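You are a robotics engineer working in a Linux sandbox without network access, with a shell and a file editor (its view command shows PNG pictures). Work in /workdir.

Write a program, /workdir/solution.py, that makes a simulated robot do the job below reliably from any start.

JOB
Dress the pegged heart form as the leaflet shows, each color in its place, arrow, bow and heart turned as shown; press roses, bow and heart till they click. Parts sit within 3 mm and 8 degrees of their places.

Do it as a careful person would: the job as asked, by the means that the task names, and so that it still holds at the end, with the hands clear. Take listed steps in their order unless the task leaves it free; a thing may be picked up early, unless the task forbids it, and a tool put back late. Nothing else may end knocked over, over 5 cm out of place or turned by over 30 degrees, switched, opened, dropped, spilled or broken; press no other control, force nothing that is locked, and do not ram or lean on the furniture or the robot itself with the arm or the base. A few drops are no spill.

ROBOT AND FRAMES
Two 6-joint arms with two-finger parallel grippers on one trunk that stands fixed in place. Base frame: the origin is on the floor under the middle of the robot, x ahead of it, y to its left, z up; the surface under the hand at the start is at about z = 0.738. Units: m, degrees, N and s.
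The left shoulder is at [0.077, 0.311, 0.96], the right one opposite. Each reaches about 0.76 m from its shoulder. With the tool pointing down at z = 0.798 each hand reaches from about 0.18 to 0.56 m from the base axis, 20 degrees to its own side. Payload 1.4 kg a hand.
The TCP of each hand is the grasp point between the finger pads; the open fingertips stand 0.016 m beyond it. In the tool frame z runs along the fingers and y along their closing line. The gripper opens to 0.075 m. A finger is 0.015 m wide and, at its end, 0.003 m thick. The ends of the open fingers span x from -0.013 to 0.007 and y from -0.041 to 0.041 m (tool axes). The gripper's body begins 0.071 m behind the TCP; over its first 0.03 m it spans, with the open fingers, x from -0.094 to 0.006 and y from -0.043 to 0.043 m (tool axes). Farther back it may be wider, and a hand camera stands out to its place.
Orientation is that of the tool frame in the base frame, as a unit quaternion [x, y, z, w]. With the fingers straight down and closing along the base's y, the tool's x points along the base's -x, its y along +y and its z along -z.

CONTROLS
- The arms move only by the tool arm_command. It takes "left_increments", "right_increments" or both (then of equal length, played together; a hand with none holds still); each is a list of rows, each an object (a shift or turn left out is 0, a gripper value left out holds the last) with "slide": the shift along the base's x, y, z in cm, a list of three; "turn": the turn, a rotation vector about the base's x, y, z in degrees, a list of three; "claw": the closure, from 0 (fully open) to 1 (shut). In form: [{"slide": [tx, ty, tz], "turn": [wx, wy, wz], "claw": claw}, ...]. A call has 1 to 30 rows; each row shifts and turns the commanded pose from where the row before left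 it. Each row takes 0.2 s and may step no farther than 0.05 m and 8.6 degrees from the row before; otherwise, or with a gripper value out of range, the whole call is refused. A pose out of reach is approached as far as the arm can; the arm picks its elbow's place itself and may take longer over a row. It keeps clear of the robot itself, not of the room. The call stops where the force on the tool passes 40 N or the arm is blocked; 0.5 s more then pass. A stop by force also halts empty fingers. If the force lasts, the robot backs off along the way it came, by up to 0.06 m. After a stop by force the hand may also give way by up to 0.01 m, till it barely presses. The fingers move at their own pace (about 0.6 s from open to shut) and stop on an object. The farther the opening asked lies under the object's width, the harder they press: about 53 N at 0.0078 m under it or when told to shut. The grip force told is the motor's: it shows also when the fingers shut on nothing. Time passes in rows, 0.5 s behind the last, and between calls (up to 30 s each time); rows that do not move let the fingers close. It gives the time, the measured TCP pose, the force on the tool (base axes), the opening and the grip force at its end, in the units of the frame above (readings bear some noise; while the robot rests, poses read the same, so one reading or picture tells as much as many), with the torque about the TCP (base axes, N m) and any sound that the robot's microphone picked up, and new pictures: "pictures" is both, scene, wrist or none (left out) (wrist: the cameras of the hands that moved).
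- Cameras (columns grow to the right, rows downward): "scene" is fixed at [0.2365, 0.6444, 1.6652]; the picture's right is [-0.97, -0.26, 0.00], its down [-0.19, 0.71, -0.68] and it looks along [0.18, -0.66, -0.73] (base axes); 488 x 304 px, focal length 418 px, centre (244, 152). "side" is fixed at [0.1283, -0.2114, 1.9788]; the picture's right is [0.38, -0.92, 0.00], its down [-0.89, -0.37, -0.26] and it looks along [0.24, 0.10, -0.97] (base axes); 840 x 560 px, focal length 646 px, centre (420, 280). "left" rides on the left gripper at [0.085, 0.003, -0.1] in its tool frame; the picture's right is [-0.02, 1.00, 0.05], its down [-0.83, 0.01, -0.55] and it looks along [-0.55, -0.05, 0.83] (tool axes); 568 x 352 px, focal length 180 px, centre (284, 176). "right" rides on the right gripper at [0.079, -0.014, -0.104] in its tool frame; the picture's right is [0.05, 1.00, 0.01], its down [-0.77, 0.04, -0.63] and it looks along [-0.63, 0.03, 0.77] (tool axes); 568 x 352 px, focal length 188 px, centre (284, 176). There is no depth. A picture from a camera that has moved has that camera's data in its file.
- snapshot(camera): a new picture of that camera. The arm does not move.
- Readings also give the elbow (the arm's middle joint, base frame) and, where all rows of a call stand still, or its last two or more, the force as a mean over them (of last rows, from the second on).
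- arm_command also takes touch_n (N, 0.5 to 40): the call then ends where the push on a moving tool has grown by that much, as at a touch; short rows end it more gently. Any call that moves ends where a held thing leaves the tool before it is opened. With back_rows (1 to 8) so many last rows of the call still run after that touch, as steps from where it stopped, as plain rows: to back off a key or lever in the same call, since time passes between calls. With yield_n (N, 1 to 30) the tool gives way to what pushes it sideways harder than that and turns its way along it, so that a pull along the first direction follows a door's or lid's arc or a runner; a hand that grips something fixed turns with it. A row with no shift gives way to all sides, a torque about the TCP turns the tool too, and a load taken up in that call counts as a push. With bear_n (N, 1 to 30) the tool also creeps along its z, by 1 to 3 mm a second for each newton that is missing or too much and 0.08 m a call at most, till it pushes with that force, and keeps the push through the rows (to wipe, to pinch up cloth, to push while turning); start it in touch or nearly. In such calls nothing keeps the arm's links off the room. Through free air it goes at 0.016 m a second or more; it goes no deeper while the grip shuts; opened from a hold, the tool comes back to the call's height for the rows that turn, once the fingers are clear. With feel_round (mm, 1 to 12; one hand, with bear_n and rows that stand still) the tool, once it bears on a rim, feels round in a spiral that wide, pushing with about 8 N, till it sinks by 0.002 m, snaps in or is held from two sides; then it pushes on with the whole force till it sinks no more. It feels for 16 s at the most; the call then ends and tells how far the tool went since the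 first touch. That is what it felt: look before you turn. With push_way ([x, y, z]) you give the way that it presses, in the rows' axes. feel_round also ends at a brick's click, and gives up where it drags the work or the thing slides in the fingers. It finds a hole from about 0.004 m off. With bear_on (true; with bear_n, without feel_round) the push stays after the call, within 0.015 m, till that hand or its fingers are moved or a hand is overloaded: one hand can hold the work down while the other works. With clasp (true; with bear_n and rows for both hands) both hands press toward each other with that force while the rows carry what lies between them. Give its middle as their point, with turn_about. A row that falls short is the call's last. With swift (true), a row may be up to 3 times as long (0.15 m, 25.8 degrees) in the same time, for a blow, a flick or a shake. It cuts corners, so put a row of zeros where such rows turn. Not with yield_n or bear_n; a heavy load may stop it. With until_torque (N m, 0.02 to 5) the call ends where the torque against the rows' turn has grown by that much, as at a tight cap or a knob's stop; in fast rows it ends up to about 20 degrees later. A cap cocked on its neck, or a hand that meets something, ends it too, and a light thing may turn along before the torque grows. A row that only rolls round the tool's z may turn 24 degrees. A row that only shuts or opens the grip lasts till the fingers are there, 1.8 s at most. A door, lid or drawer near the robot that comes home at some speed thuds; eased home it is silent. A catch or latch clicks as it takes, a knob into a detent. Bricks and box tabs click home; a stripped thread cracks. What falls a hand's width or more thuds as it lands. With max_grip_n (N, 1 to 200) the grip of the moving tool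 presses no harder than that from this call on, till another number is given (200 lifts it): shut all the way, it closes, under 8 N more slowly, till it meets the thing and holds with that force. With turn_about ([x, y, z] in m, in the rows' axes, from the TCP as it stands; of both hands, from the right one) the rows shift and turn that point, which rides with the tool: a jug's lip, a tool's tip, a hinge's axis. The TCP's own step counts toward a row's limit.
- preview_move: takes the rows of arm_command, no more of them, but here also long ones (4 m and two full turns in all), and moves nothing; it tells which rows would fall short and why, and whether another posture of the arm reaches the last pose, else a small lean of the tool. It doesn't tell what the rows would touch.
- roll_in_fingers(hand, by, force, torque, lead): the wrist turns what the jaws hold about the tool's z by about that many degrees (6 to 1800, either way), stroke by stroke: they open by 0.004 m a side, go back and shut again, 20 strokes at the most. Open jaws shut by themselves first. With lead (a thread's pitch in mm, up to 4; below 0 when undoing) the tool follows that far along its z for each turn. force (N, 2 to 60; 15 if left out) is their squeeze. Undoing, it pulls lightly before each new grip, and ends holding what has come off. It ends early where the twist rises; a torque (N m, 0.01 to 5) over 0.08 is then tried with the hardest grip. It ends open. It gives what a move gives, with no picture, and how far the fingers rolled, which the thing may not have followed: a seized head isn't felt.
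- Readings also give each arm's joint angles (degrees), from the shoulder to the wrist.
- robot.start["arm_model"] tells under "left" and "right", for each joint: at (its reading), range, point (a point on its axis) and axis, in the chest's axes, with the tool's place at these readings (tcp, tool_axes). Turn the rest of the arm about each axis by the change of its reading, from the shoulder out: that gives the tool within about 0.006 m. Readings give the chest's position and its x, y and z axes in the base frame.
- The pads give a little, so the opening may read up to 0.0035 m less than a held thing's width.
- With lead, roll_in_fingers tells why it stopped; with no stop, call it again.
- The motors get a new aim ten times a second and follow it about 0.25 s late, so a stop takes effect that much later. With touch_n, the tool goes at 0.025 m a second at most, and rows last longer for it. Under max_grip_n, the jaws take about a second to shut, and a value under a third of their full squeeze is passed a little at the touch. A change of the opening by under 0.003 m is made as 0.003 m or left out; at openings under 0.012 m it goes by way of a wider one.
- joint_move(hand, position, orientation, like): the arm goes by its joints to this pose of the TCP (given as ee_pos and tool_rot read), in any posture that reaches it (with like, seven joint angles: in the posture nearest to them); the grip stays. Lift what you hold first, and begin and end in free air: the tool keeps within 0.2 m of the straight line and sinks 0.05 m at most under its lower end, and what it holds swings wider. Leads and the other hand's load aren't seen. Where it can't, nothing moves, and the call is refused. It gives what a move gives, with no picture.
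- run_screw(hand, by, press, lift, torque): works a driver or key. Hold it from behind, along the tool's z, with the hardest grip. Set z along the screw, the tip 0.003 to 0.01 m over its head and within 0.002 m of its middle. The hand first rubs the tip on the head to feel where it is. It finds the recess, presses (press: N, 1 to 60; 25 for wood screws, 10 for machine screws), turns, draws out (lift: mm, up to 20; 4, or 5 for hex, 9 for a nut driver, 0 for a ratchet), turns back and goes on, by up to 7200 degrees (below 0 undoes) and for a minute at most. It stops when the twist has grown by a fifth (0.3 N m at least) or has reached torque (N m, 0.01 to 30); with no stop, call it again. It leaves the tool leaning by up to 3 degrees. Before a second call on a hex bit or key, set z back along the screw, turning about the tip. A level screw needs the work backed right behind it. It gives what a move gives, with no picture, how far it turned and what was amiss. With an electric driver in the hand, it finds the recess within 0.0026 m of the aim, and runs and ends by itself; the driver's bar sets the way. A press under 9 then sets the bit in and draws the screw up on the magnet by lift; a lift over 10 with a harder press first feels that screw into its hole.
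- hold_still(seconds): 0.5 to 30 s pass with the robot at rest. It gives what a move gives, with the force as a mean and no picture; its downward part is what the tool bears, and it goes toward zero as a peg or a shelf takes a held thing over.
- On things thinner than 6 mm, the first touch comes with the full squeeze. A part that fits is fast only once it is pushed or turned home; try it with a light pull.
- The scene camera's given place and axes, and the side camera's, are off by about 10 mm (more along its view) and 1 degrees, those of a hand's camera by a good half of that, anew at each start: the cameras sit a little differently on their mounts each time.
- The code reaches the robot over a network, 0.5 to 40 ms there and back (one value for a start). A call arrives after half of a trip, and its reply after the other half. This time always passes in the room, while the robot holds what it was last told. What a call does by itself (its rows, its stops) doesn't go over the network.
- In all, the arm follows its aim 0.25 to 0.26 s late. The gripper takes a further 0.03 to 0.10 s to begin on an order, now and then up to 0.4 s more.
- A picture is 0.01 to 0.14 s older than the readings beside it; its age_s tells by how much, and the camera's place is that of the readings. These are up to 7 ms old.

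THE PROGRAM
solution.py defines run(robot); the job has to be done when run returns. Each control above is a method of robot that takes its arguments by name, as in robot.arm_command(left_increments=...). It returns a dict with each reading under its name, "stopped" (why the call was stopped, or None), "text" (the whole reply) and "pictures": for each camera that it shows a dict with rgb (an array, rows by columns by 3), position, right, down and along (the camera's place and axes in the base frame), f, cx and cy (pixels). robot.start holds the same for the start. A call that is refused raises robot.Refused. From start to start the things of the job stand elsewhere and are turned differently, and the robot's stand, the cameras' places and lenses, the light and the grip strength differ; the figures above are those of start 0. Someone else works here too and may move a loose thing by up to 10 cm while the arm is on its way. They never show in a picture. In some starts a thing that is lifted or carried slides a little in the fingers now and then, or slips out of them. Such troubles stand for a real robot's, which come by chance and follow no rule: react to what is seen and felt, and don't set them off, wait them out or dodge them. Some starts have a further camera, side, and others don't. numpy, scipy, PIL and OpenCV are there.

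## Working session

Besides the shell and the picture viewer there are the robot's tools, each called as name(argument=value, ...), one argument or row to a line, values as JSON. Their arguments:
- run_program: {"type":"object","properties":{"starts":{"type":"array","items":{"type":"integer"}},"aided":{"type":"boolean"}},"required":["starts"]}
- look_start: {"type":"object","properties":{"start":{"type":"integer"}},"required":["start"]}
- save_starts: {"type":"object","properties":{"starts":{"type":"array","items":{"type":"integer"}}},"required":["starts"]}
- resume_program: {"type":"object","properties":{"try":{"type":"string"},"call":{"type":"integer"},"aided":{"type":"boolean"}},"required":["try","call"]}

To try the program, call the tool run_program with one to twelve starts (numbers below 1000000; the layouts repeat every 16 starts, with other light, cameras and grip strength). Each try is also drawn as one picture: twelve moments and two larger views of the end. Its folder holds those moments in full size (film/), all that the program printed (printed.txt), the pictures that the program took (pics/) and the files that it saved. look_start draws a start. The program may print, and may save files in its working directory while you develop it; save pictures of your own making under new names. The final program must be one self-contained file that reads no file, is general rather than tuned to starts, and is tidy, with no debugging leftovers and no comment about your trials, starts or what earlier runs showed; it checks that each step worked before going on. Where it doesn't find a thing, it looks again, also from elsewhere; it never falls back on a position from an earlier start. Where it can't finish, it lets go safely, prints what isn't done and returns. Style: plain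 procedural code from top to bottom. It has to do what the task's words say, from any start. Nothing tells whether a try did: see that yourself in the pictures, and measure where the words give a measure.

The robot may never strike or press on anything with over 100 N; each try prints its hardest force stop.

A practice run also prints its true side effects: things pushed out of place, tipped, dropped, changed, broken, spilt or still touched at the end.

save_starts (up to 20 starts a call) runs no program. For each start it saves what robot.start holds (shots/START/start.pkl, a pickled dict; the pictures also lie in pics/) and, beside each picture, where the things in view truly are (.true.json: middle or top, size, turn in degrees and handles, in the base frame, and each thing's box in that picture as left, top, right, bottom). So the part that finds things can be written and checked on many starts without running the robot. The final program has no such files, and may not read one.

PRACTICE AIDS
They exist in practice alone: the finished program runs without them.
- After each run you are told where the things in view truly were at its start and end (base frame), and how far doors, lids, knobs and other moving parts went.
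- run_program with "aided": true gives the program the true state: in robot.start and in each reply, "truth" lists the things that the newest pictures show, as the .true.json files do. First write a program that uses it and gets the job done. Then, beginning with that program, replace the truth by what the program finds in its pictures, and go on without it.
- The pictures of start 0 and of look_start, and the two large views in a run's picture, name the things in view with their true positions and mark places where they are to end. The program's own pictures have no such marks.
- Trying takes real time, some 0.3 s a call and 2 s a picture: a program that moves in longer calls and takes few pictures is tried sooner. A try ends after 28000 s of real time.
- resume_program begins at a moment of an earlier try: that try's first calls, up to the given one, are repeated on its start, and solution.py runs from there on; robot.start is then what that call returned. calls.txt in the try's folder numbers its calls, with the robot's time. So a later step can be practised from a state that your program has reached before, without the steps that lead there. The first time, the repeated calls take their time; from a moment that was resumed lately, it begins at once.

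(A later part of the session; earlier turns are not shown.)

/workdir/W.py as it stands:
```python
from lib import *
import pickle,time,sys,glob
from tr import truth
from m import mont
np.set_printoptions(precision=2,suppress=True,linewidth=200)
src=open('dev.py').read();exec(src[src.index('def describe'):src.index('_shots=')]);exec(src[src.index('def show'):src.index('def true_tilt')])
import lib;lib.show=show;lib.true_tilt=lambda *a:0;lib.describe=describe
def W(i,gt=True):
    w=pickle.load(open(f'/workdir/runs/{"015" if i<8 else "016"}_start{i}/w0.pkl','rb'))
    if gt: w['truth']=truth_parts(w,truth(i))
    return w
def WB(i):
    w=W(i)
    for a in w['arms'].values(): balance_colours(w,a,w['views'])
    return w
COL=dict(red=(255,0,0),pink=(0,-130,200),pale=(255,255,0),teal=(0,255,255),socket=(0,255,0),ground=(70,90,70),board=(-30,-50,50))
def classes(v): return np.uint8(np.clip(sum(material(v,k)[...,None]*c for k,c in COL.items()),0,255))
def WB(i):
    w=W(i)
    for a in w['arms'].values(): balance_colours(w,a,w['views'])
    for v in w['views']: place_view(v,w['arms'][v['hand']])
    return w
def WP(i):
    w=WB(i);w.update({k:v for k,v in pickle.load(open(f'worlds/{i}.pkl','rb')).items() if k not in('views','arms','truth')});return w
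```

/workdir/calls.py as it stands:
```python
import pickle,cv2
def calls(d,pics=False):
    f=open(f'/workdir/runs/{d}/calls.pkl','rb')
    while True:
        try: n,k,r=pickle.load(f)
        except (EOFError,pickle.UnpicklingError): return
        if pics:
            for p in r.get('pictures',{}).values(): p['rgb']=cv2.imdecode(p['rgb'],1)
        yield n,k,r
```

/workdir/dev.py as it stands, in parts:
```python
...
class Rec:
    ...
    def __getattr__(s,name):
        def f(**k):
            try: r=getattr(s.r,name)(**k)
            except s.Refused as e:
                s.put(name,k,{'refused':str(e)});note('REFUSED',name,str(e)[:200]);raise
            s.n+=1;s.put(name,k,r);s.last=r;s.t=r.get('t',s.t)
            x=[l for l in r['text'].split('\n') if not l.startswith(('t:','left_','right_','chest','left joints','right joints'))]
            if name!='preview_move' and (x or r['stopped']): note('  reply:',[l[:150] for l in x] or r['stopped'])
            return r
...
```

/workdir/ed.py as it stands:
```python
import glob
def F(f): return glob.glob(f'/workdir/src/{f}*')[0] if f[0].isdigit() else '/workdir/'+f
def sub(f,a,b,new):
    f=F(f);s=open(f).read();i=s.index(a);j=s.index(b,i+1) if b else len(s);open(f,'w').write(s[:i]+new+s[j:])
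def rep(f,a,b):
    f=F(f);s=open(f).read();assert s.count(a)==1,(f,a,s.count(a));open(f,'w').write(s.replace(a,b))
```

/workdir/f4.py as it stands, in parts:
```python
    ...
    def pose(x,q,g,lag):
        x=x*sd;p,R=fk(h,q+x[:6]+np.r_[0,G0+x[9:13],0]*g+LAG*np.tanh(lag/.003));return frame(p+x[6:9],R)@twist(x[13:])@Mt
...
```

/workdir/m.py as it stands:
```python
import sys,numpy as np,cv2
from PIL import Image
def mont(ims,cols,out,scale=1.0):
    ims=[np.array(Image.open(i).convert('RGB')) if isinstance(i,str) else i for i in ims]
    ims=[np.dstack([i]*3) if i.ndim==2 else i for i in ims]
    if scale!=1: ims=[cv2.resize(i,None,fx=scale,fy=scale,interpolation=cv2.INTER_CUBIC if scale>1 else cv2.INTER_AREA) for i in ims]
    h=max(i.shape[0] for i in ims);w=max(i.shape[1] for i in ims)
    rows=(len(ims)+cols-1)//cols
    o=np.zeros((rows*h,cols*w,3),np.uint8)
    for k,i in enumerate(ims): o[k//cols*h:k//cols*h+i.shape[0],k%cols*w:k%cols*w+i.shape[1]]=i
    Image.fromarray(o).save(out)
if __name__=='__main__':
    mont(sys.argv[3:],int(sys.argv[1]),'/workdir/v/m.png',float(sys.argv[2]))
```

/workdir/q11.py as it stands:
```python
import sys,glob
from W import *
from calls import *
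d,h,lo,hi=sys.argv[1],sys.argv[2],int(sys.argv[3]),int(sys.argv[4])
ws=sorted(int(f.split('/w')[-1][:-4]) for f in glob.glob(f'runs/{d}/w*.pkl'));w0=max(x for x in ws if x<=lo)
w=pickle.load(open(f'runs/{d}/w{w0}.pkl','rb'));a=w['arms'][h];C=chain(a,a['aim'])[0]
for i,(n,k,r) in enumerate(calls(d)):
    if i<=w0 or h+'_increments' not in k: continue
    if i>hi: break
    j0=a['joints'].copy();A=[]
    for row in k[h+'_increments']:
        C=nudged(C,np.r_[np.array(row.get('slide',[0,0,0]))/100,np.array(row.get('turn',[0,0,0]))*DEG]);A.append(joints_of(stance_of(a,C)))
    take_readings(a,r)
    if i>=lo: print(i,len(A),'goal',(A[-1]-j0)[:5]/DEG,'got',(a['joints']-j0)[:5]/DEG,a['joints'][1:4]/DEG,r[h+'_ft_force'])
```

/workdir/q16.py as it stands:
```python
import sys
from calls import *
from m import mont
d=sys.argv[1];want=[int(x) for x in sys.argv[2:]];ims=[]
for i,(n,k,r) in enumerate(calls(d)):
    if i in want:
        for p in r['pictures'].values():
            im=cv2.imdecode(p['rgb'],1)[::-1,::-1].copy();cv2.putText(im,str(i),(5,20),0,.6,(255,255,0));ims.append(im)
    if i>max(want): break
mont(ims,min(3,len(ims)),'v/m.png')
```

```bash
cd /workdir && python3 - <<'E'
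from ed import *
rep('dev.py',"'left joints','right joints'))","'left joints','right joints','stops so far'))")
E
cat > lg.sh <<'E'
# lg.sh dir lo hi [pattern] [width]
grep -v "reply: \['stops so far: [0-9]*, the hardest at [0-9]* N'\]" /workdir/runs/$1/log.txt | awk -F'[][ ]' -v a=$2 -v b=$3 '$2>=a && $2<=b' | grep -E "${4:-.}" | sed -e "s/the \(left\|right\) tool went since the first touch://" -e "s/'stops so far: [0-9]*, the hardest at [0-9]* N', //" -e 's/stopped in row [0-9]* (\(left\|right\) hand): //' -e 's/; the commanded pose.*//' -e 's/  */ /g' | cut -c1-${5:-150}
E
chmod +x lg.sh; ./lg.sh 021_start1 275 288; ./lg.sh 021_start1 353 1500 '=====|MISHAP|GONE|LOWERED|felt|pressed|mounted arrow' | head -120
```

```text
[275 543] mounted pink rose 1 [] 1.1446
[275 543] ===== relay pink rose [64.06 10.53] L tilt48>42 roll-0>-1 =1.2 [41.63 -2.33] 6.0
[279 559] sight [-7.26 -0.38 -1.5 ] 1.1359 [-8.64 0.38 0.25 0.77] 0.68
[280 561] sight [-0.69 -2.67 0.5 ] 1.1117 [-0.85 -2.61 0.17 1.17] 0.6774
[281 563] sight [ 0.08 -0.04 0.55] 0.8405 [ 0.75 -0.45 -0.76 -0.12] 0.5934
[281 563] down [-2.4 3.04 -1.89 -0.03 0.69 -0.04]
[282 564] steered 1 [0. 0.23 0. 0.49 0.69 0. ]
[283 566] grip [0.13 1.42 0.14] 1.0011 [ 0.18 1.36 -0.13 0. -0.1 0. ] 0.6842 slide 1.4841 0.0454 true tilt 0 yaw -24.0 mine 0.0
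[286 571] grip [0.23 0.41 0.37] 1.2535 [ 0.02 0. -0.01 0. -0.09 -0. ] 0.7162 slide 0.0052 0.0454 true tilt 7 yaw -49.0 mine 6.8
[287 573] reply: ['the force on the tool passed its limit at 40 N (the readings are from after the stop)
[288 574] MISHAP the force on the tool passed its limit at 40 N (the readings are from after the stop)
[353 697] ===== pink rose [43.93 3.94] R tilt20>20 roll2>-43 =0.6
[369 732] felt [ 0.83 -0.33 -4.92] 1
[372 736] ===== pink rose [67.61 18.7 ] L tilt45>45 roll-0>26 =2.9
[390 770] felt [ 1.32 -0.49 -4.37] 1
[393 774] ===== arrow [ 47.45 -53.82] R tilt5>5 roll57>-76 w17 x-47 bank0 =0.7
[411 826] felt [ 1.79 -0.67 -1.87] 0
[413 827] LOWERED 0 [ 1.81 1.26 3.13 -1.31 1.2 0.74] [0. 1. 4.2]
[424 859] felt [-0.24 1.42 -5.09] 0
[426 861] LOWERED 1 [-0.72 -0.35 3.21 -1.57 -1.46 -0.29] [-1.2 0.3 2.2]
[437 892] felt [-0.64 1.02 -4.15] 0
[439 894] LOWERED 2 [ 0.51 0.18 2.62 -1.15 -1.64 -0.25] [0.3 0.2 3. ]
[450 926] felt [-0.66 2.58 -6.25] 0
[452 927] LOWERED 3 [ 0.37 -0.55 1.94 -0.78 -1.29 -0.1 ] [-0.3 -0.4 2.5]
[461 957] felt [ 0.25 -0.92 -4.69] 0
[463 958] LOWERED 4 [-0.13 0.01 1.04 -0.22 -0.83 0.18] [0.5 1.1 3.3]
[465 962] mounted arrow 1 [0.5] 0.912
[465 962] ===== bow [ 56.63 -42.11] R tilt25>25 roll74>67 w22 x-0 bank0 =6.5
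[486 1016] felt [ 0.99 1.94 -1.32] 0
[488 1018] LOWERED 0 [-2.42 0.25 8.45 -1.97 2.32 -1.69] [ 0.2 -1.1 4.7]
[495 1044] felt [ 1.09 2.24 -1.91] 0
[497 1046] LOWERED 1 [-1.59 1.34 2.64 0.67 2.04 -1.89] [ 1. -0.7 3.4]
[501 1051] pressed 32 [ 2.6 -0.1 27.5] False
[512 1084] felt [ 0.23 0.09 -6.12] 0
[514 1086] LOWERED 2 [-1.15 0.49 3.28 -0.45 1.54 -1.31] [ 1. -0.3 3.9]
[518 1091] pressed 32 [-2.1 -0.9 28.1] False
[530 1125] felt [ 1.2 0.6 -1.98] 0
[532 1127] LOWERED 3 [-2.75 -0.13 4.28 -1.29 2.01 -1.67] [-0.8 0.1 3.8]
[537 1150] felt [ 0.49 0.87 -3.71] 0
[539 1152] LOWERED 4 [-2.63 1.46 4.91 -1.89 0.76 -1.49] [-0.6 -0.7 3.8]
[544 1176] felt [ 1.78 0.82 -1.75] 0
[546 1178] LOWERED 5 [-2.35 3.03 6.3 -0.17 1.46 -1.3 ] [0.4 0.1 4. ]
[557 1210] felt [ 1.32 1.18 -1.84] 0
[559 1212] LOWERED 6 [ 1.84 -0.66 5.84 -2.79 1.64 -1.88] [1.5 0.1 2.4]
[570 1244] felt [ 0.98 2.17 -1.59] 0
[572 1245] LOWERED 7 [-0.22 -0.37 7.39 -1.46 1.27 -1.72] [ 1.2 -0.7 3.4]
[572 1245] MISHAP the bow does not go home
[633 1349] mounted arrow 4 [11.78 11.41 19.21 16.94] 0.7071
[633 1349] ===== bow [ 56.74 -42.2 ] R tilt25>25 roll65>68 w22 x-0 bank0 =5.9
[656 1411] felt [ 1.82 2.69 -4.57] 0
[658 1412] LOWERED 0 [ 2.03 0.33 8.02 -2.49 1.28 -1.96] [ 1.2 -0.7 4. ]
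[669 1444] felt [ 1.06 2.14 -1.6 ] 0
[671 1446] LOWERED 1 [ 1.45 -0.25 6.86 -1.78 1.52 -1.56] [-0.2 -0.7 3.3]
[677 1472] felt [ 1.63 1.4 -1.45] 0
[679 1473] LOWERED 2 [ 1.14 1.77 8.61 -1.94 -0.14 0.31] [ 0.9 -0.2 2.6]
[689 1504] felt [ 1. 1.03 -1.44] 0
[691 1505] LOWERED 3 [-0.94 1.66 7.03 -1.27 1.02 0.36] [ 0.3 -0.5 3.2]
[696 1528] felt [ 0.78 1.6 -1.86] 0
[698 1530] LOWERED 4 [-0.69 -0.32 7.92 -2.87 0.81 -1.65] [-0.2 -0.1 2.8]
[705 1556] felt [ 1.1 1.35 -1.49] 0
[707 1558] LOWERED 5 [ 1.72 0.9 7.09 -1.29 0.87 -1.61] [-0.1 -0.4 4.6]
[716 1587] felt [ 1.11 1.29 -1.45] 0
[718 1589] LOWERED 6 [-0.98 0.54 9.56 -2.47 0.71 1.05] [0.1 0.2 4.7]
[729 1621] felt [ 1.04 1.78 -1.31] 0
[731 1622] LOWERED 7 [-1.05 -0.1 7.48 -1.5 0.94 -1.31] [ 0. -0.4 4.2]
[731 1622] MISHAP the bow does not go home
[789 1722] ===== bow [ 56.53 -42.38] R tilt25>25 roll63>67 w22 x0 bank0 =5.5
[803 1757] felt [ 0.74 0.09 -8.54] 1
[806 1761] ===== heart [ 35.81 -41.46] R tilt5>5 roll18>36 w46 x7 bank0 =0.4
[825 1810] felt [ 0.11 0.97 -0.93] 0
[827 1812] LOWERED 0 [ 0.89 0.97 13.12 -0.81 1.16 -0.65] [0.4 0.4 3.7]
[834 1838] felt [ 0.89 0.18 -1.22] 0
[836 1839] LOWERED 1 [ 0.47 -0.38 10.76 -1.98 0.65 -0.43] [0.8 0.1 4.1]
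[842 1864] felt [ 0.58 0.33 -1.49] 0
[844 1866] LOWERED 2 [ 0.62 -0.48 9.11 -2.26 1.03 -0.51] [1. 0.6 4.3]
[851 1888] felt [-1.78 -2.21 -7.04] 0
[853 1890] LOWERED 3 [-2.09 -0.74 5.36 -0.71 -0.03 -2.62] [-0.6 0.7 3.1]
[859 1915] felt [-0.48 1.11 -1.62] 0
[861 1916] LOWERED 4 [-1.61 -0.49 9.15 -1.92 3.35 -0.19] [ 0.1 -0.1 3.1]
[870 1946] felt [-0.29 0.71 -2.25] 0
[872 1947] LOWERED 5 [-0.95 -0.63 8.53 -2.93 2.68 -0.55] [-0.1 -1.1 4.3]
[877 1971] felt [-0.41 0.06 -1.96] 0
[879 1972] LOWERED 6 [-0.99 -1.48 7.85 -2.25 0.63 -0.41] [-0.3 0.4 3.7]
[887 2000] felt [-0.48 0.05 -3.2 ] 0
[889 2002] LOWERED 7 [-2.21 -0.66 8.39 -1.7 0.01 -0.08] [-0.4 0.3 4.2]
[889 2002] MISHAP the heart does not go home
[946 2097] ===== heart [ 35.69 -41.42] R tilt5>5 roll16>36 w46 x7 bank0 =0.4
[961 2145] felt [ 0.04 1.89 -1.09] 0
[963 2147] LOWERED 0 [ 0.85 0.84 12.72 -0.87 0.64 -0.63] [-1.1 -0.2 4.8]
[973 2168] felt [-0.92 -0.3 -5.91] 0
[975 2170] LOWERED 1 [-0.81 -0.52 7.71 0.44 0.98 -0.57] [ 0.1 -0.3 3.6]
[982 2196] felt [ 0.35 1.76 -1.32] 0
[984 2197] LOWERED 2 [-0.17 0.51 9.07 -1.09 1.29 -0.39] [0. 0.1 2.8]
[991 2223] felt [ 0.51 0.87 -1.02] 0
[993 2225] LOWERED 3 [ 0.63 -2.04 9.14 -3.2 0.95 -0.3 ] [0.7 0.4 3.5]
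[998 2248] felt [ 0.26 1.47 -1.31] 0
[1000 2250] LOWERED 4 [ 0.22 0.93 10.11 -0.97 0.36 -0.29] [0.1 0.8 4.2]
[1005 2273] felt [ 0.26 1.25 -1.48] 0
[1007 2275] LOWERED 5 [ 1.27 0.28 9.6 -2.4 0.82 -0.26] [-0.3 0.4 3.6]
[1017 2305] felt [ 0.54 1.29 -0.98] 0
[1019 2307] LOWERED 6 [-2.48 -0.1 8.82 -2.26 1.71 -0.28] [0.5 0. 3.9]
[1024 2331] felt [ 0.24 1.26 -1.36] 0
[1026 2332] LOWERED 7 [-2.48 0.18 8.76 -1.88 2.08 -0.4 ] [-0.7 -0.1 3.2]
[1026 2332] MISHAP the heart does not go home
[1085 2432] ===== heart [ 35.48 -41.25] R tilt5>5 roll20>36 w46 x7 bank0 =0.4
[1105 2485] felt [ 0.26 1.43 -1.52] 0
[1107 2486] LOWERED 0 [-0.18 0.95 6.92 -0.99 1.78 -0.72] [-0.1 0.1 4. ]
[1112 2510] felt [ 0.74 0.58 -1.53] 0
[1114 2512] LOWERED 1 [ 0.34 -0.2 8.54 -2.32 0.98 -0.37] [ 0.1 -0.4 4. ]
[1120 2537] felt [ 0.6 1.28 -1.53] 0
[1122 2538] LOWERED 2 [ 0.3 -0.46 8.62 -2.55 1.43 -0.38] [0.2 0.6 3.8]
[1128 2563] felt [ 0.48 0.85 -1.57] 0
[1130 2565] LOWERED 3 [-2.49 0.26 8.5 -2.06 1.79 -0.43] [-0.7 0. 3.1]
[1137 2591] felt [ 0.37 0.94 -1.46] 0
[1139 2592] LOWERED 4 [-0.57 -0.78 8.73 -2.54 1.57 -0.29] [-0.4 -0.7 3.4]
[1148 2622] felt [ 0.64 1.27 -1.52] 0
[1150 2623] LOWERED 5 [-2.54 0.11 8.58 -1.89 2.21 -0.41] [-0.7 0. 3.1]
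[1156 2648] felt [ 0.6 1.15 -1.25] 0
[1158 2650] LOWERED 6 [-1.71 -1.19 8.79 -3.11 1.56 -0.3 ] [0.3 0.5 1.9]
[1169 2681] felt [ 0.29 1.38 -1.19] 0
[1171 2683] LOWERED 7 [ 2.23 -0.41 8.53 -2. 0.77 -0.32] [0.4 1.1 3.3]
[1171 2683] MISHAP the heart does not go home
[1228 2779] ===== heart [ 34.91 -41.23] R tilt5>5 roll-66>-51 w46 x-7 bank0 =1.4
[1243 2825] felt [ 0.39 1.65 -0.98] 0
[1245 2827] LOWERED 0 [-0.1 1.1 9.21 -0.84 1.39 -0.73] [-0.5 -0.4 2.7]
[1253 2854] felt [ 0.36 1.02 -1.06] 0
[1255 2856] LOWERED 1 [ 0.26 0.14 9.35 -2.02 1.22 -0.21] [-0.3 0.1 3.5]
[1261 2880] felt [ 0.88 1.17 -0.84] 0
[1263 2882] LOWERED 2 [-0.22 -0.12 8.82 -1.74 1.21 -0.28] [0.2 0.1 4. ]
[1271 2910] felt [ 0.44 2.25 -1.13] 0
[1273 2911] LOWERED 3 [ 1.37 1.24 8.84 -1.79 1.05 -0.15] [0.3 0. 2.6]
```

```bash
cd /workdir && cat > tt.py <<'E'
# tt.py dir name lo hi : truth of a thing over calls (printed when changed)
import sys,numpy as np,re
from calls import calls
d,name,lo,hi=sys.argv[1],sys.argv[2],int(sys.argv[3]),int(sys.argv[4]);last={}
l0=open(f'runs/{d}/log.txt').readline();first=int(re.match(r'\[(\d+)',l0).group(1));off=first if first>50 and 'found' not in l0 else 0
near=[float(x) for x in sys.argv[5:7]]
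for i,(n,k,r) in enumerate(calls(d)):
    i+=off
    if i>hi: break
    if i<lo: continue
    for t in r.get('truth',[]):
        if any(x in t['name'] for x in name.split(',')) and (not near or np.hypot(t['centre'][0]-near[0],t['centre'][1]-near[1])<0.04):
            s=(np.round(np.array(t['centre'])*1000,1).tolist(),t['yaw'],t['tilt'],t.get('foot_top_z'))
            if s!=last.get(t['name']): print(i,t['name'],*s)
            last[t['name']]=s
E
python3 tt.py 021_start1 arrow,form 405 640; ./lg.sh 021_start1 393 465 'grip|form|before|steered|lowered|felt|LOW'
```

```text
405 pegged heart form [488.0, -191.0, 764.0] -89.0 0 [0.748, 0.78]
405 cupid arrow [483.0, -524.0, 791.0] 24.0 1 [0.779, 0.803]
406 cupid arrow [493.0, -215.0, 816.0] -63.0 3 [0.799, 0.834]
407 cupid arrow [494.0, -218.0, 794.0] -64.0 3 [0.778, 0.811]
408 cupid arrow [499.0, -217.0, 794.0] -64.0 2 [0.778, 0.81]
409 cupid arrow [499.0, -216.0, 794.0] -64.0 2 [0.778, 0.81]
410 cupid arrow [497.0, -217.0, 786.0] -64.0 3 [0.768, 0.804]
411 cupid arrow [498.0, -216.0, 786.0] -64.0 3 [0.768, 0.804]
414 cupid arrow [497.0, -219.0, 794.0] -65.0 2 [0.778, 0.81]
415 cupid arrow [496.0, -218.0, 794.0] -64.0 2 [0.779, 0.809]
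416 cupid arrow [496.0, -217.0, 794.0] -64.0 2 [0.78, 0.808]
418 cupid arrow [499.0, -217.0, 794.0] -64.0 1 [0.779, 0.809]
419 cupid arrow [497.0, -217.0, 794.0] -64.0 2 [0.78, 0.808]
421 cupid arrow [500.0, -217.0, 794.0] -64.0 1 [0.779, 0.809]
422 cupid arrow [497.0, -217.0, 794.0] -64.0 2 [0.78, 0.808]
423 cupid arrow [496.0, -217.0, 784.0] -65.0 2 [0.77, 0.798]
424 cupid arrow [496.0, -217.0, 780.0] -65.0 0 [0.769, 0.791]
427 cupid arrow [496.0, -217.0, 790.0] -64.0 2 [0.772, 0.808]
428 cupid arrow [497.0, -217.0, 790.0] -64.0 2 [0.773, 0.808]
433 cupid arrow [497.0, -217.0, 790.0] -65.0 2 [0.773, 0.808]
435 cupid arrow [498.0, -217.0, 790.0] -65.0 2 [0.773, 0.808]
436 cupid arrow [497.0, -217.0, 782.0] -64.0 1 [0.769, 0.795]
437 cupid arrow [497.0, -217.0, 780.0] -65.0 0 [0.769, 0.791]
440 cupid arrow [497.0, -217.0, 791.0] -64.0 2 [0.775, 0.807]
443 cupid arrow [497.0, -218.0, 791.0] -64.0 2 [0.775, 0.806]
449 cupid arrow [497.0, -218.0, 783.0] -64.0 2 [0.769, 0.798]
450 cupid arrow [497.0, -218.0, 780.0] -65.0 1 [0.769, 0.792]
451 cupid arrow [497.0, -218.0, 780.0] -65.0 0 [0.769, 0.791]
453 cupid arrow [496.0, -217.0, 791.0] -64.0 1 [0.777, 0.806]
454 cupid arrow [496.0, -217.0, 791.0] -64.0 1 [0.777, 0.805]
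455 cupid arrow [497.0, -218.0, 791.0] -64.0 1 [0.778, 0.804]
458 cupid arrow [498.0, -218.0, 791.0] -64.0 1 [0.778, 0.804]
460 cupid arrow [496.0, -218.0, 782.0] -64.0 1 [0.769, 0.794]
461 cupid arrow [496.0, -217.0, 780.0] -64.0 1 [0.769, 0.792]
464 cupid arrow [497.0, -217.0, 780.0] -64.0 0 [0.769, 0.791]
475 cupid arrow [499.0, -215.0, 786.0] -63.0 2 [0.768, 0.804]
512 pegged heart form [489.0, -190.0, 764.0] -89.0 0 [0.748, 0.78]
576 cupid arrow [500.0, -214.0, 786.0] -63.0 2 [0.768, 0.804]
[402 793] steered 3 [0. 0.38 0. 0.39 0.15 0.03]
[403 794] grip [-0.35 1.67 -0.05] 0.9744 [ 0.2 0.71 -0.02 -0. -0.81 -0.42] 1.0 slide 2.2548 0.0157 true tilt 0 yaw 24.0 mine 0.5
[406 802] grip [ 0.46 -0.33 0.23] 0.9369 [ 0.25 0.06 0.17 -0. -0.43 -0.04] 0.9737 slide 0.779 0.0157 true tilt 3 yaw -63.0 mine 1.1
[406 802] form [-0.63 -1.8 0.92 -0.06 0.37 -0.56] 0.7368
[407 804] grip [ 0.47 -0.33 0.23] 0.972 [ 0.27 0.04 0.4 -0. -0.49 -0.03] 0.9789 slide 1.0145 0.0157 true tilt 3 yaw -64.0 mine 0.9
[407 804] form [0.16 2.86 2.03 0.04 0.13 0.45] 0.7804
[407 804] before [-2.53 -1.27 15.79 -0.31 0.73 -0.07]
[409 806] steered 2 [0. 0.01 0. 0.58 0.87 0.41]
[410 808] lowered [ -2.34 -0.46 -11.46] 0.0121 [-3.6 -0.3 2.2]
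[411 826] felt [ 1.79 -0.67 -1.87] 0
[413 827] grip [-1.44 -1.65 -0.84] 0.8718 [ 0.39 0.89 -1.29 -0. -2.72 0.62] 0.9424 slide 3.4084 0.0154 true tilt 3 yaw -64.0 mine 2.7
[413 827] form [ 0.01 -1.19 0.39 -0.15 0.2 -0.17] 0.7715
[413 827] LOWERED 0 [ 1.81 1.26 3.13 -1.31 1.2 0.74] [0. 1. 4.2]
[414 829] grip [ 2.01 -0.85 0.93] 0.9829 [ 2.54 -0.17 0.82 -0. -1.53 -0.25] 0.9474 slide 4.8464 0.0154 true tilt 2 yaw -65.0 mine 0.5
[414 829] form [-0.6 0.11 0.82 -0.13 0.33 0.12] 0.7628
[414 829] before [ 0.58 -1.3 13.73 -1.62 -0.55 -0.26]
[422 840] steered 7 [0. 0.68 0. 4.7 0.09 0.06]
[423 841] lowered [-2.26 -0.42 -9.47] 0.0102 [-1.5 -0.5 0.7]
[424 859] felt [-0.24 1.42 -5.09] 0
[426 861] grip [0.77 0.17 0.4 ] 0.9989 [ 0.18 -0.62 1.97 -0. -0.26 -0.31] 0.9735 slide 1.9564 0.0154 true tilt 0 yaw -65.0 mine 1.6
[426 861] form [-0.01 1.36 0.31 0.16 0.32 0.01] 0.8059
[426 861] LOWERED 1 [-0.72 -0.35 3.21 -1.57 -1.46 -0.29] [-1.2 0.3 2.2]
[427 862] grip [ 2.26 -0.79 1.03] 0.9778 [ 1.71 0.11 -1.2 -0. -0.15 -0.1 ] 0.9684 slide 3.3024 0.0154 true tilt 2 yaw -64.0 mine 0.4
[427 862] form [ 0.36 -0.43 1.62 -0.05 0.16 0.01] 0.7589
[427 862] before [-1.05 -0.16 13.91 -0.08 0.2 -0.07]
[435 873] steered 7 [0. 0.61 0. 1.42 0.32 0.52]
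[436 875] lowered [ -0.75 -0.13 -10.08] 0.0103 [-3.6 -0.4 1.5]
[437 892] felt [-0.64 1.02 -4.15] 0
[439 894] grip [-0.05 -0.53 -0.07] 0.9568 [ 0.14 0.21 -0.02 -0. -1.01 0.12] 0.9688 slide 1.5398 0.0154 true tilt 0 yaw -65.0 mine 0.9
[439 894] form [-0.03 0.88 0.27 0.16 0.28 0.06] 0.7871
[439 894] LOWERED 2 [ 0.51 0.18 2.62 -1.15 -1.64 -0.25] [0.3 0.2 3. ]
[440 896] grip [ 2. -0.9 0.87] 0.9832 [ 2.26 0.11 -1.31 -0. -0.42 -0.15] 0.9634 slide 4.3725 0.0154 true tilt 2 yaw -64.0 mine 0.5
[440 896] form [ 0.37 -1.28 1.98 -0.12 0.09 -0.12] 0.755
[440 896] before [-0.35 0.08 14.14 -0.64 0.06 -0.06]
[448 906] steered 7 [0. 0.53 0. 1.11 0.56 0.42]
[449 908] lowered [-0.74 -0.42 -8.78] 0.0105 [-2.6 0.2 2.1]
[450 926] felt [-0.66 2.58 -6.25] 0
[452 927] grip [-0.1 -1.06 -0.13] 0.9609 [ 0.1 0.41 0.01 -0. -1.4 0.29] 0.9741 slide 2.2245 0.0154 true tilt 0 yaw -65.0 mine 0.7
[452 927] form [-0.23 1.83 0.44 -0.05 0.21 0.23] 0.7992
[452 927] LOWERED 3 [ 0.37 -0.55 1.94 -0.78 -1.29 -0.1 ] [-0.3 -0.4 2.5]
[453 929] grip [ 2.11 -0.76 0.87] 0.9872 [ 2.15 0.18 -1.27 -0. -0.35 -0.1 ] 0.9792 slide 4.1771 0.0154 true tilt 1 yaw -64.0 mine 0.7
[453 929] form [-0.62 -1.85 0.32 -0.13 0.34 -0.19] 0.7846
[453 929] before [-1.24 0.3 13.84 -0.66 0.05 0.18]
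[459 937] steered 6 [0. 0.64 0. 0.54 0.61 0.69]
[460 939] lowered [-1.11 -0.17 -9.12] 0.0102 [-2.7 1. 0.8]
[461 957] felt [ 0.25 -0.92 -4.69] 0
[463 958] grip [ 0.17 -0.82 0.01] 0.9546 [ 0.29 0.21 -0.04 -0. -1.57 0.09] 0.9744 slide 2.4337 0.0154 true tilt 1 yaw -64.0 mine 1.0
[463 958] form [ 1.03 -0.43 0.2 -0.21 0.19 -0.08] 0.7984
[463 958] LOWERED 4 [-0.13 0.01 1.04 -0.22 -0.83 0.18] [0.5 1.1 3.3]
```

```bash
cd /workdir && ./lg.sh 021_start1 465 490; rm -f v/m.png; python3 q16.py 021_start1 465 467 469 471 472 475 476
```

```text
[465 962] mounted arrow 1 [0.5] 0.912
[465 962] ===== bow [ 56.63 -42.11] R tilt25>25 roll74>67 w22 x-0 bank0 =6.5
[467 969] sight [0.8 0.91 0.12] 0.8768 [ 0.81 0.26 1.3 -0.18] 0.8109
[468 971] sight [-0.5 -0.23 -0.21] 0.8743 [-0.17 0.29 0.08 0.14] 0.798
[469 973] sight [-0.12 -0.44 -0.57] 0.8814 [-0.14 -0.01 -0.44 0. ] 0.7771
[469 973] down [-3.91 -0.5 -2.21 -0.02 0.61 -0.19]
[473 979] steered 4 [0. 0.36 0. 0.25 0.08 0.07]
[474 980] grip [-0.31 2.01 0.08] 0.8554 [ 0.06 1.91 0.47 0. 0.09 -0.05] 0.7857 slide 2.7542 0.0208 true tilt 0 yaw -108.0 mine 0.2
[477 986] grip [-0.88 0.25 -0.65] 0.7507 [-1.88 -0.96 -0.63 0. 0.48 -1.08] 0.4194 slide 2.3143 0.0208 true tilt 1 yaw -89.0 mine 0.5
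[477 986] form [ 1.96 -2.54 0.12 0.04 0.32 0.1 ] 0.6855
[478 988] grip [0.16 0.41 0.2 ] 0.6612 [ 4.29 2.27 -1.08 -0. 0.6 2.7 ] 0.4868 slide 3.1264 0.0208 true tilt 0 yaw -88.0 mine 1.0
[478 988] form [-1.79 2.88 0.4 -0.29 0.11 0.05] 0.7377
[478 988] before [-3.02 3.14 14.09 -0.5 1. 2.61]
[484 996] steered 6 [0. 0.73 0. 0.63 0.38 0.35]
[485 998] lowered [ -5.28 -0.56 -11.21] 0.014 [-2.9 -1. 3.9]
[486 1016] reply: [' [0.0007, 0.0007, 0.0001]', 'stops so far: 1, the hardest at 40 N']
[486 1016] felt [ 0.99 1.94 -1.32] 0
[488 1018] grip [-0.41 -0.12 -0.33] 0.7305 [ 0.85 0.71 -0.51 -0. -0.09 0.58] 0.4314 slide 0.7606 0.0208 true tilt 3 yaw -93.0 mine 3.5
[488 1018] form [ 0.44 1.14 -1.69 -0.11 0.51 0.22] 0.7188
[488 1018] LOWERED 0 [-2.42 0.25 8.45 -1.97 2.32 -1.69] [ 0.2 -1.1 4.7]
[489 1019] grip [-0.52 -0.16 -0.45] 0.7474 [ 1.2 0.13 -0.84 -0. 0.14 -0.35] 0.4967 slide 0.3349 0.0208 true tilt 1 yaw -91.0 mine 1.7
[489 1019] form [ 1.25 1.13 4.99 -2.02 -0.71 0.96] 0.8767
[489 1019] before [-6.49 -0.38 5.11 1.46 2.31 -1.07]
```

View /workdir/v/m.png

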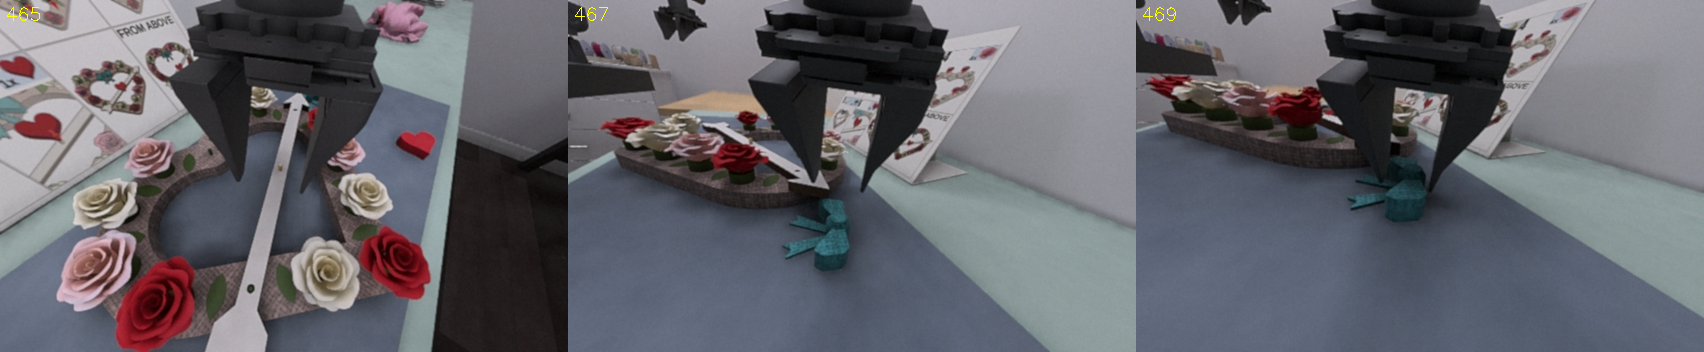

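```bash
cd /workdir && ./lg.sh 021_start8 0 2000 '=====|MISHAP|GONE|width' | head -30; ./lg.sh 021_start8 0 100 'found'
```

```text
[90 172] ===== red rose [32.7 23.87] R tilt35>35 roll25>-3 =1.9
[95 197] GONE ['red rose']
[105 220] ===== red rose [39.33 19.05] R tilt35>35 roll-3>-3 =1.4
[130 270] ===== red rose [59.06 48.41] L tilt30>30 roll2>-29 =1.5
[151 309] ===== relay cream rose [23.82 21.15] L tilt-15>-9 roll1>22 =1.6 [37.45 18.74] 6.0
[164 339] ===== relay red rose [19.04 27.35] L tilt-30>-24 roll2>32 =2.6 [24.37 21.55] 6.0
[180 372] ===== red rose [24.2 21.63] R tilt25>25 roll-3>-3 =1.0
[208 404] width 0.0 0.0448
[208 404] MISHAP the fingers did not close on the red rose
[261 493] ===== red rose [23.9 21.69] R tilt25>25 roll11>-3 =1.0
[288 523] width 0.0 0.0448
[288 523] MISHAP the fingers did not close on the red rose
[337 605] ===== red rose [23.84 21.7 ] R tilt25>25 roll11>-3 =1.0
[364 636] width 0.0 0.0448
[364 636] MISHAP the fingers did not close on the red rose
[417 725] ===== red rose [23.85 21.7 ] R tilt25>25 roll11>-3 =1.0
[444 756] width 0.0 0.0448
[444 756] MISHAP the fingers did not close on the red rose
[497 845] ===== red rose [23.85 21.73] R tilt25>25 roll11>-3 =1.0
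[524 876] width 0.0 0.0448
[524 876] MISHAP the fingers did not close on the red rose
[577 965] ===== red rose [23.84 21.7 ] R tilt25>25 roll11>-3 =1.0
[604 996] width 0.0 0.0448
[604 996] MISHAP the fingers did not close on the red rose
[655 1083] ===== red rose [23.83 21.77] R tilt25>25 roll11>-3 =1.0
[682 1114] width 0.0 0.0448
[682 1114] MISHAP the fingers did not close on the red rose
[733 1200] ===== red rose [23.84 21.73] R tilt25>25 roll11>-3 =1.0
[760 1232] width 0.0 0.0448
[760 1232] MISHAP the fingers did not close on the red rose
[90 172] found arrow [ 63.68 -32.99 75.6 ] 42 0 0.7732
[90 172] found bow [ 66.37 -15.51 75.6 ] -81 0 0.7067
[90 172] found heart [ 46.03 -22.67 75.6 ] -53 0 0.7956
[90 172] found red rose [59.06 48.41 74.73] 0 0 0.4755
[90 172] found red rose [32.7 23.87 75.6 ] 0 0 0.9647
[90 172] found red rose [19.04 27.35 75.6 ] 0 0 0.5319
[90 172] found cream rose [32.76 42.65 74.73] 0 0 0.9108
[90 172] found cream rose [33.56 31.42 75.6 ] 0 0 0.9472
[90 172] found cream rose [50.12 40.07 74.73] 0 0 0.8629
[90 172] found cream rose [30.94 16.28 75.6 ] 0 0 1.1156
[90 172] found cream rose [26.64 11.42 75.6 ] 0 0 1.0328
[90 172] found cream rose [43.75 26.2 75.6 ] 0 0 1.0481
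[90 172] found cream rose [23.82 21.15 75.6 ] 0 0 1.0753
[90 172] found cream rose [25.79 32.8 75.6 ] 0 0 0.8122
```

```bash
cd /workdir && ./lg.sh 021_start10 0 2000 '=====|MISHAP|GONE|width|LOWERED' | head -40; echo; ./lg.sh 021_start13 0 2000 '=====|MISHAP|GONE|width|LOWERED|found red|set down' | head -60
```

```text
[90 168] ===== red rose [33.26 1.74] R tilt20>20 roll15>0 =0.9
[109 222] ===== red rose [50.71 26.61] L tilt20>20 roll-2>-47 =1.4
[131 264] ===== red rose [52.45 9.66] L tilt30>30 roll-3>-3 =1.9
[149 300] ===== cream rose [29.14 10.46] R tilt20>20 roll1>45 =1.0
[171 347] ===== cream rose [44.61 16.79] L tilt25>25 roll-2>-3 =0.9
[191 387] ===== cream rose [37.61 10.39] R tilt20>20 roll1>-30 =1.6
[210 428] ===== cream rose [41.25 26.01] L tilt25>25 roll-2>-32 =1.6
[230 466] ===== pink rose [26.03 0.56] R tilt20>20 roll15>76 =1.4
[250 510] ===== pink rose [27.5 18.03] R tilt20>20 roll1>-76 =1.7
[252 517] GONE ['pink rose']
[262 542] ===== pink rose [29.35 11.51] R tilt20>20 roll1>-76 =1.5
[282 585] ===== pink rose [22.15 8.31] R tilt30>30 roll98>-15 =3.0
[319 639] ===== relay pink rose [17.25 -3.1 ] L tilt-20>-14 roll57>-2 =3.8 [26.29 3.19] 6.0
[325 660] GONE ['pink rose']
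[333 677] ===== relay pink rose [17.39 -3.33] L tilt-20>-14 roll57>17 =3.4 [32.93 6.47] 6.0
[337 696] GONE ['pink rose']
[345 711] MISHAP no pink rose in sight
[401 806] ===== relay pink rose [17.19 -3.1 ] L tilt-20>-14 roll57>-2 =4.1 [27.3 7.82] 6.0
[407 832] GONE ['pink rose']
[415 849] ===== relay pink rose [17.14 -3.44] L tilt-20>-14 roll57>-2 =4.4 [30.82 11.69] 6.0
[420 869] GONE ['pink rose']
[428 885] ===== relay pink rose [17.33 -3.33] L tilt-20>-14 roll57>38 =3.7 [32.75 2.21] 6.0
[432 902] GONE ['pink rose']
[440 920] ===== relay pink rose [17.31 -3.34] L tilt-20>-14 roll57>38 =3.6 [28.69 2.29] 6.0
[444 938] GONE ['pink rose']
[454 954] ===== relay pink rose [17.35 -3.29] L tilt-20>-14 roll57>17 =3.5 [29.82 2.9 ] 6.0
[458 972] GONE ['pink rose']
[466 989] ===== pink rose [39.67 -5.17] R tilt20>20 roll-29>-29 =3.3
[477 1013] MISHAP the form is not where it was
[544 1130] ===== relay pink rose [17.38 -2.9 ] L tilt-20>-14 roll57>60 =3.8 [27. -0.62] 6.0
[550 1156] GONE ['pink rose']
[558 1171] ===== relay pink rose [17.33 -3.33] L tilt-20>-14 roll57>38 =3.7 [28.98 2.56] 6.0
[562 1186] GONE ['pink rose']
[570 1203] MISHAP no pink rose in sight
[624 1297] ===== relay pink rose [17.34 -2.94] L tilt-20>-14 roll57>-2 =3.6 [25.43 10.69] 6.0
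[630 1324] GONE ['pink rose']
[638 1340] ===== relay pink rose [17.31 -3.44] L tilt-20>-14 roll57>38 =3.9 [35.73 7.31] 6.0
[643 1359] GONE ['pink rose']

[90 162] found red rose [40.25 1.82 74.3 ] 0 0 0.8583
[90 162] found red rose [ 45.35 -15.71 74.3 ] 0 0 0.9302
[90 162] found red rose [36.22 11.98 77.07] 180 180 1.1921
[90 162] ===== red rose [ 45.35 -15.71] R tilt15>15 roll1>-43 =2.5
[109 226] LOWERED 0 [-1.64 0.92 6.79 1.88 2. 0.09] [-1.2 0.1 5.4]
[123 247] ===== red rose [40.25 1.82] R tilt20>20 roll1>-14 =0.9
[145 299] LOWERED 0 [-0.42 -0.44 7.42 -2.53 -0.34 -0.31] [-1.2 0.1 5.2]
[165 337] found red rose [36.19 12.07 77.07] 180 180 1.2781
[165 337] ===== relay red rose [36.19 12.07] L tilt45>-48 roll26>32 =5.9 [31.18 20.51] 87.0
[176 383] set down [ 0.7 -0.15 3.79 0.02 0.04 -0.19] [-0.7 -0.7 1.4]
[186 402] found red rose [31.15 20.71 76.18] 45 105 0.9891
[186 402] ===== relay red rose [31.15 20.71] R tilt45>-54 roll-16>-7 =39.4 [ 19.9 -46.82] 6.0
[200 468] set down [-3.34 -3.6 18.37 1.15 0.92 -0.04] [-0.3 -1.5 7. ]
[202 471] ===== relay red rose [ 19.91 -46.34] R tilt-30>-24 roll-33>0 =34.4 [ 21.9 -15.64] 6.0
[219 529] set down [-4.47 -2.67 0.83 -0.58 0.87 -0.2 ] [-1.4 0. 1.5]
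[221 532] ===== relay red rose [ 21.37 -15.87] R tilt-20>-14 roll10>18 =33.6 [ 23.02 -16.38] 6.0
[232 582] set down [-6.06 -3.68 4. -1.09 1.3 -0.09] [-1.1 -0.4 2.6]
[234 586] ===== relay red rose [ 22.31 -16.56] R tilt-20>-14 roll10>18 =33.4 [ 24.64 -17.02] 6.0
[245 634] set down [-5.24 -3.59 3.34 -0.99 1.19 0.1 ] [0.5 0.7 2.4]
[247 638] ===== relay red rose [ 24.08 -17.18] R tilt-15>-9 roll21>18 =33.7 [ 21.97 -16.98] 6.0
[258 686] set down [-4.71 -3.29 4.57 -1.19 0.87 -0.15] [0. 0.6 3.2]
[260 689] ===== relay red rose [ 21.44 -17.11] R tilt-20>-14 roll10>-17 =33.9 [ 28.94 -30.11] 6.0
[271 740] set down [ 0.1 -0.43 3.01 -0.14 0.35 0.32] [ 2. -0.4 4.9]
[273 744] ===== relay red rose [ 29. -30.1] R tilt-15>-9 roll-10>1 =33.8 [ 28.63 -32.56] 6.0
[284 792] set down [-4.37 4.25 3.81 0.31 1.28 -0.1 ] [-0.3 -0.1 2.7]
[286 795] ===== relay red rose [ 28.29 -32.41] R tilt-20>-14 roll11>18 =33.4 [ 23.19 -17. ] 6.0
[297 845] set down [-5.63 -4.03 9.17 -1.03 1.22 -0.29] [-1.4 0.4 7.3]
[299 848] ===== relay red rose [ 22.65 -17.2 ] R tilt-20>-14 roll10>18 =33.4 [ 24.3 -16.42] 6.0
[310 898] set down [-3.63 -3.88 9.43 -0.94 0.99 -0.45] [0.3 1.8 6.3]
[312 901] ===== relay red rose [ 23.84 -16.72] R tilt-15>-9 roll11>19 =33.4 [ 24.65 -16.66] 6.0
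[324 950] set down [-4.66 -3.75 4.54 -0.9 1.18 -0.46] [0.8 0. 4.7]
[326 953] ===== relay red rose [ 24.11 -16.96] L tilt20>14 roll-5>-5 =33.6 [ 24.47 -17.16] 6.0
[339 1010] set down [-3.69 2.62 0.36 0.72 0.33 -0.28] [-1.4 0.4 1.3]
[341 1013] ===== relay red rose [ 23.99 -16.59] R tilt-15>-9 roll11>19 =34.3 [ 23.24 -14.12] 6.0
[355 1072] set down [-3.54 -3.65 7.78 -0.64 0.85 -0.38] [-1. -0.5 6.8]
[357 1075] ===== relay red rose [ 22.98 -14.49] R tilt-20>-14 roll0>18 =33.9 [ 22.52 -15.08] 6.0
[368 1126] set down [-3.65 -5.27 3.75 -1.32 1. -0.16] [1. 0.6 3.1]
[370 1129] ===== relay red rose [ 22. -15.54] R tilt-15>-9 roll10>19 =33.4 [ 24.25 -17.29] 6.0
[381 1178] set down [-5.17 -2.69 3.39 -0.71 0.96 0.09] [-0.2 -0.8 4. ]
```

```bash
cd /workdir && ./lg.sh 021_start8 180 209; python3 q11.py 021_start8 right 183 208;  python3 tt.py 021_start8 'red rose' 180 215 0.24 0.215; rm -f v/m.png; python3 q16.py 021_start8 184 185 186 187 188 189 190 191 192 208
```

```text
[180 372] sight [-0.93 2.63 -0.01] 0.9595 [ 0.83 1.96 1.65 -0.69] 0.6341
[180 372] ===== red rose [24.2 21.63] R tilt25>25 roll-3>-3 =1.0
[185 386] sight [0.43 2.84 0.3 ] 1.0128 [0.51 3.3 1.68 0.24] 0.5543
[186 386] reply: ["right hand out of reach, approached as far as the arm can: row 2 (row 2: the arm would meet the robot's body; short by 0.006 m and 
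[188 388] sight [-2.4 -0.74 -0.68] 1.0466 [-2.25 -0.53 0.96 1.62] 0.5729
[189 389] reply: ["right hand out of reach, approached as far as the arm can: row 1 (row 1: the arm would meet the robot's body; short by 0.011 m and 
[191 390] sight [-0.45 -0.95 -0.89] 1.0381 [-0.18 -0.71 0.81 -0.85] 0.5833
[191 390] down [-1.7 -3.54 34.98 -0.79 0.48 -1.04]
[192 391] reply: ["right hand out of reach, approached as far as the arm can: row 1 (row 1: the arm would meet the robot's body; short by 0.03 m and 1
[194 392] reply: ["right hand out of reach, approached as far as the arm can: row 1 (row 1: the arm would meet the robot's body; short by 0.031 m and 
[196 394] reply: ["right hand out of reach, approached as far as the arm can: row 1 (row 1: the arm would meet the robot's body; short by 0.029 m and 
[198 396] reply: ["right hand out of reach, approached as far as the arm can: row 1 (row 1: the arm would meet the robot's body; short by 0.032 m and 
[200 397] reply: ["right hand out of reach, approached as far as the arm can: row 1 (row 1: the arm would meet the robot's body; short by 0.03 m and 2
[202 398] reply: ["right hand out of reach, approached as far as the arm can: row 1 (row 1: the arm would meet the robot's body; short by 0.029 m and 
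[204 400] reply: ["right hand out of reach, approached as far as the arm can: row 1 (row 1: the arm would meet the robot's body; short by 0.03 m and 2
[206 401] reply: ["right hand out of reach, approached as far as the arm can: row 1 (row 1: the arm would meet the robot's body; short by 0.03 m and 2
[207 402] steered 7 [ 0. 12.37 0. 2.2 0.15 0. ]
[208 404] width 0.0 0.0448
[208 404] MISHAP the fingers did not close on the red rose
184 30 goal [119.58  44.67 -35.45 -33.35  -0.73] got [119.69  44.3  -37.83 -30.73  -0.51] [ 53.2  -35.29 -47.59] [-0.5, -0.5, 0.9]
185 5 goal [-0.39 -0.26  5.49 -6.99 -0.21] got [ 0.01  0.59  4.8  -6.2  -0.1 ] [ 53.79 -30.49 -53.78] [-0.7, 0.6, -0.4]
186 7 goal [-0.35  1.42  1.83 -4.21 -0.04] got [-0.21  0.7   0.58 -0.92  0.22] [ 54.49 -29.91 -54.7 ] [0.4, 0.0, 0.9]
188 1 goal [-0.14  0.72  1.25 -3.29 -0.26] got [ 0.09 -0.01 -0.09  0.02 -0.11] [ 54.48 -30.   -54.68] [0.3, 0.5, 1.0]
189 9 goal [ -0.3    3.76   4.08 -10.11   0.43] got [-0.08  0.05  0.11 -0.11  0.09] [ 54.53 -29.89 -54.8 ] [0.1, 0.4, 1.6]
191 1 goal [ -0.22   3.72   3.97 -10.     0.33] got [ 0.07 -0.04 -0.11  0.11 -0.11] [ 54.49 -30.   -54.69] [-0.4, 0.1, 0.0]
192 4 goal [ -0.28   7.84   2.64 -12.01   0.44] got [-0.02  0.04  0.11 -0.31  0.08] [ 54.53 -29.88 -55.  ] [0.3, -0.8, 0.7]
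194 4 goal [ -0.26  12.3    0.14 -12.92   0.35] got [-0.03  0.01 -0.05 -0.45  0.01] [ 54.54 -29.93 -55.45] [0.1, -0.7, 1.4]
196 4 goal [ -0.23  17.24  -3.28 -12.69   0.33] got [ 0.1  -0.02  0.21 -0.78 -0.09] [ 54.52 -29.73 -56.23] [0.4, 0.3, 0.9]
198 4 goal [ -0.33  22.72  -8.23 -10.92   0.41] got [ 0.02  0.05 -0.1  -0.07 -0.03] [ 54.57 -29.82 -56.3 ] [-0.3, 0.7, 1.1]
200 4 goal [ -0.34  28.91 -14.68  -8.72   0.43] got [-0.02  0.03  0.09 -0.23  0.02] [ 54.59 -29.74 -56.53] [-0.7, -2.7, 1.7]
202 4 goal [ -0.32  36.34 -24.21  -4.76   0.4 ] got [-0.03  0.14  0.05 -0.26 -0.01] [ 54.73 -29.69 -56.79] [0.1, 0.1, 0.2]
204 4 goal [ -0.28  49.82 -46.55   6.07   0.4 ] got [ 0.09  0.01 -0.01 -0.02 -0.09] [ 54.75 -29.7  -56.81] [0.5, -0.9, 0.5]
206 4 goal [ -0.37  52.43 -46.54   5.35   0.48] got [ 0.   -0.01 -0.04 -0.14  0.01] [ 54.73 -29.73 -56.96] [-0.1, 0.5, 0.2]
208 4 goal [ -0.37  52.44 -46.51   5.5    0.47] got [-0.02 -0.01 -0.07  0.04  0.02] [ 54.72 -29.8  -56.91] [0.3, 0.4, 0.4]
```

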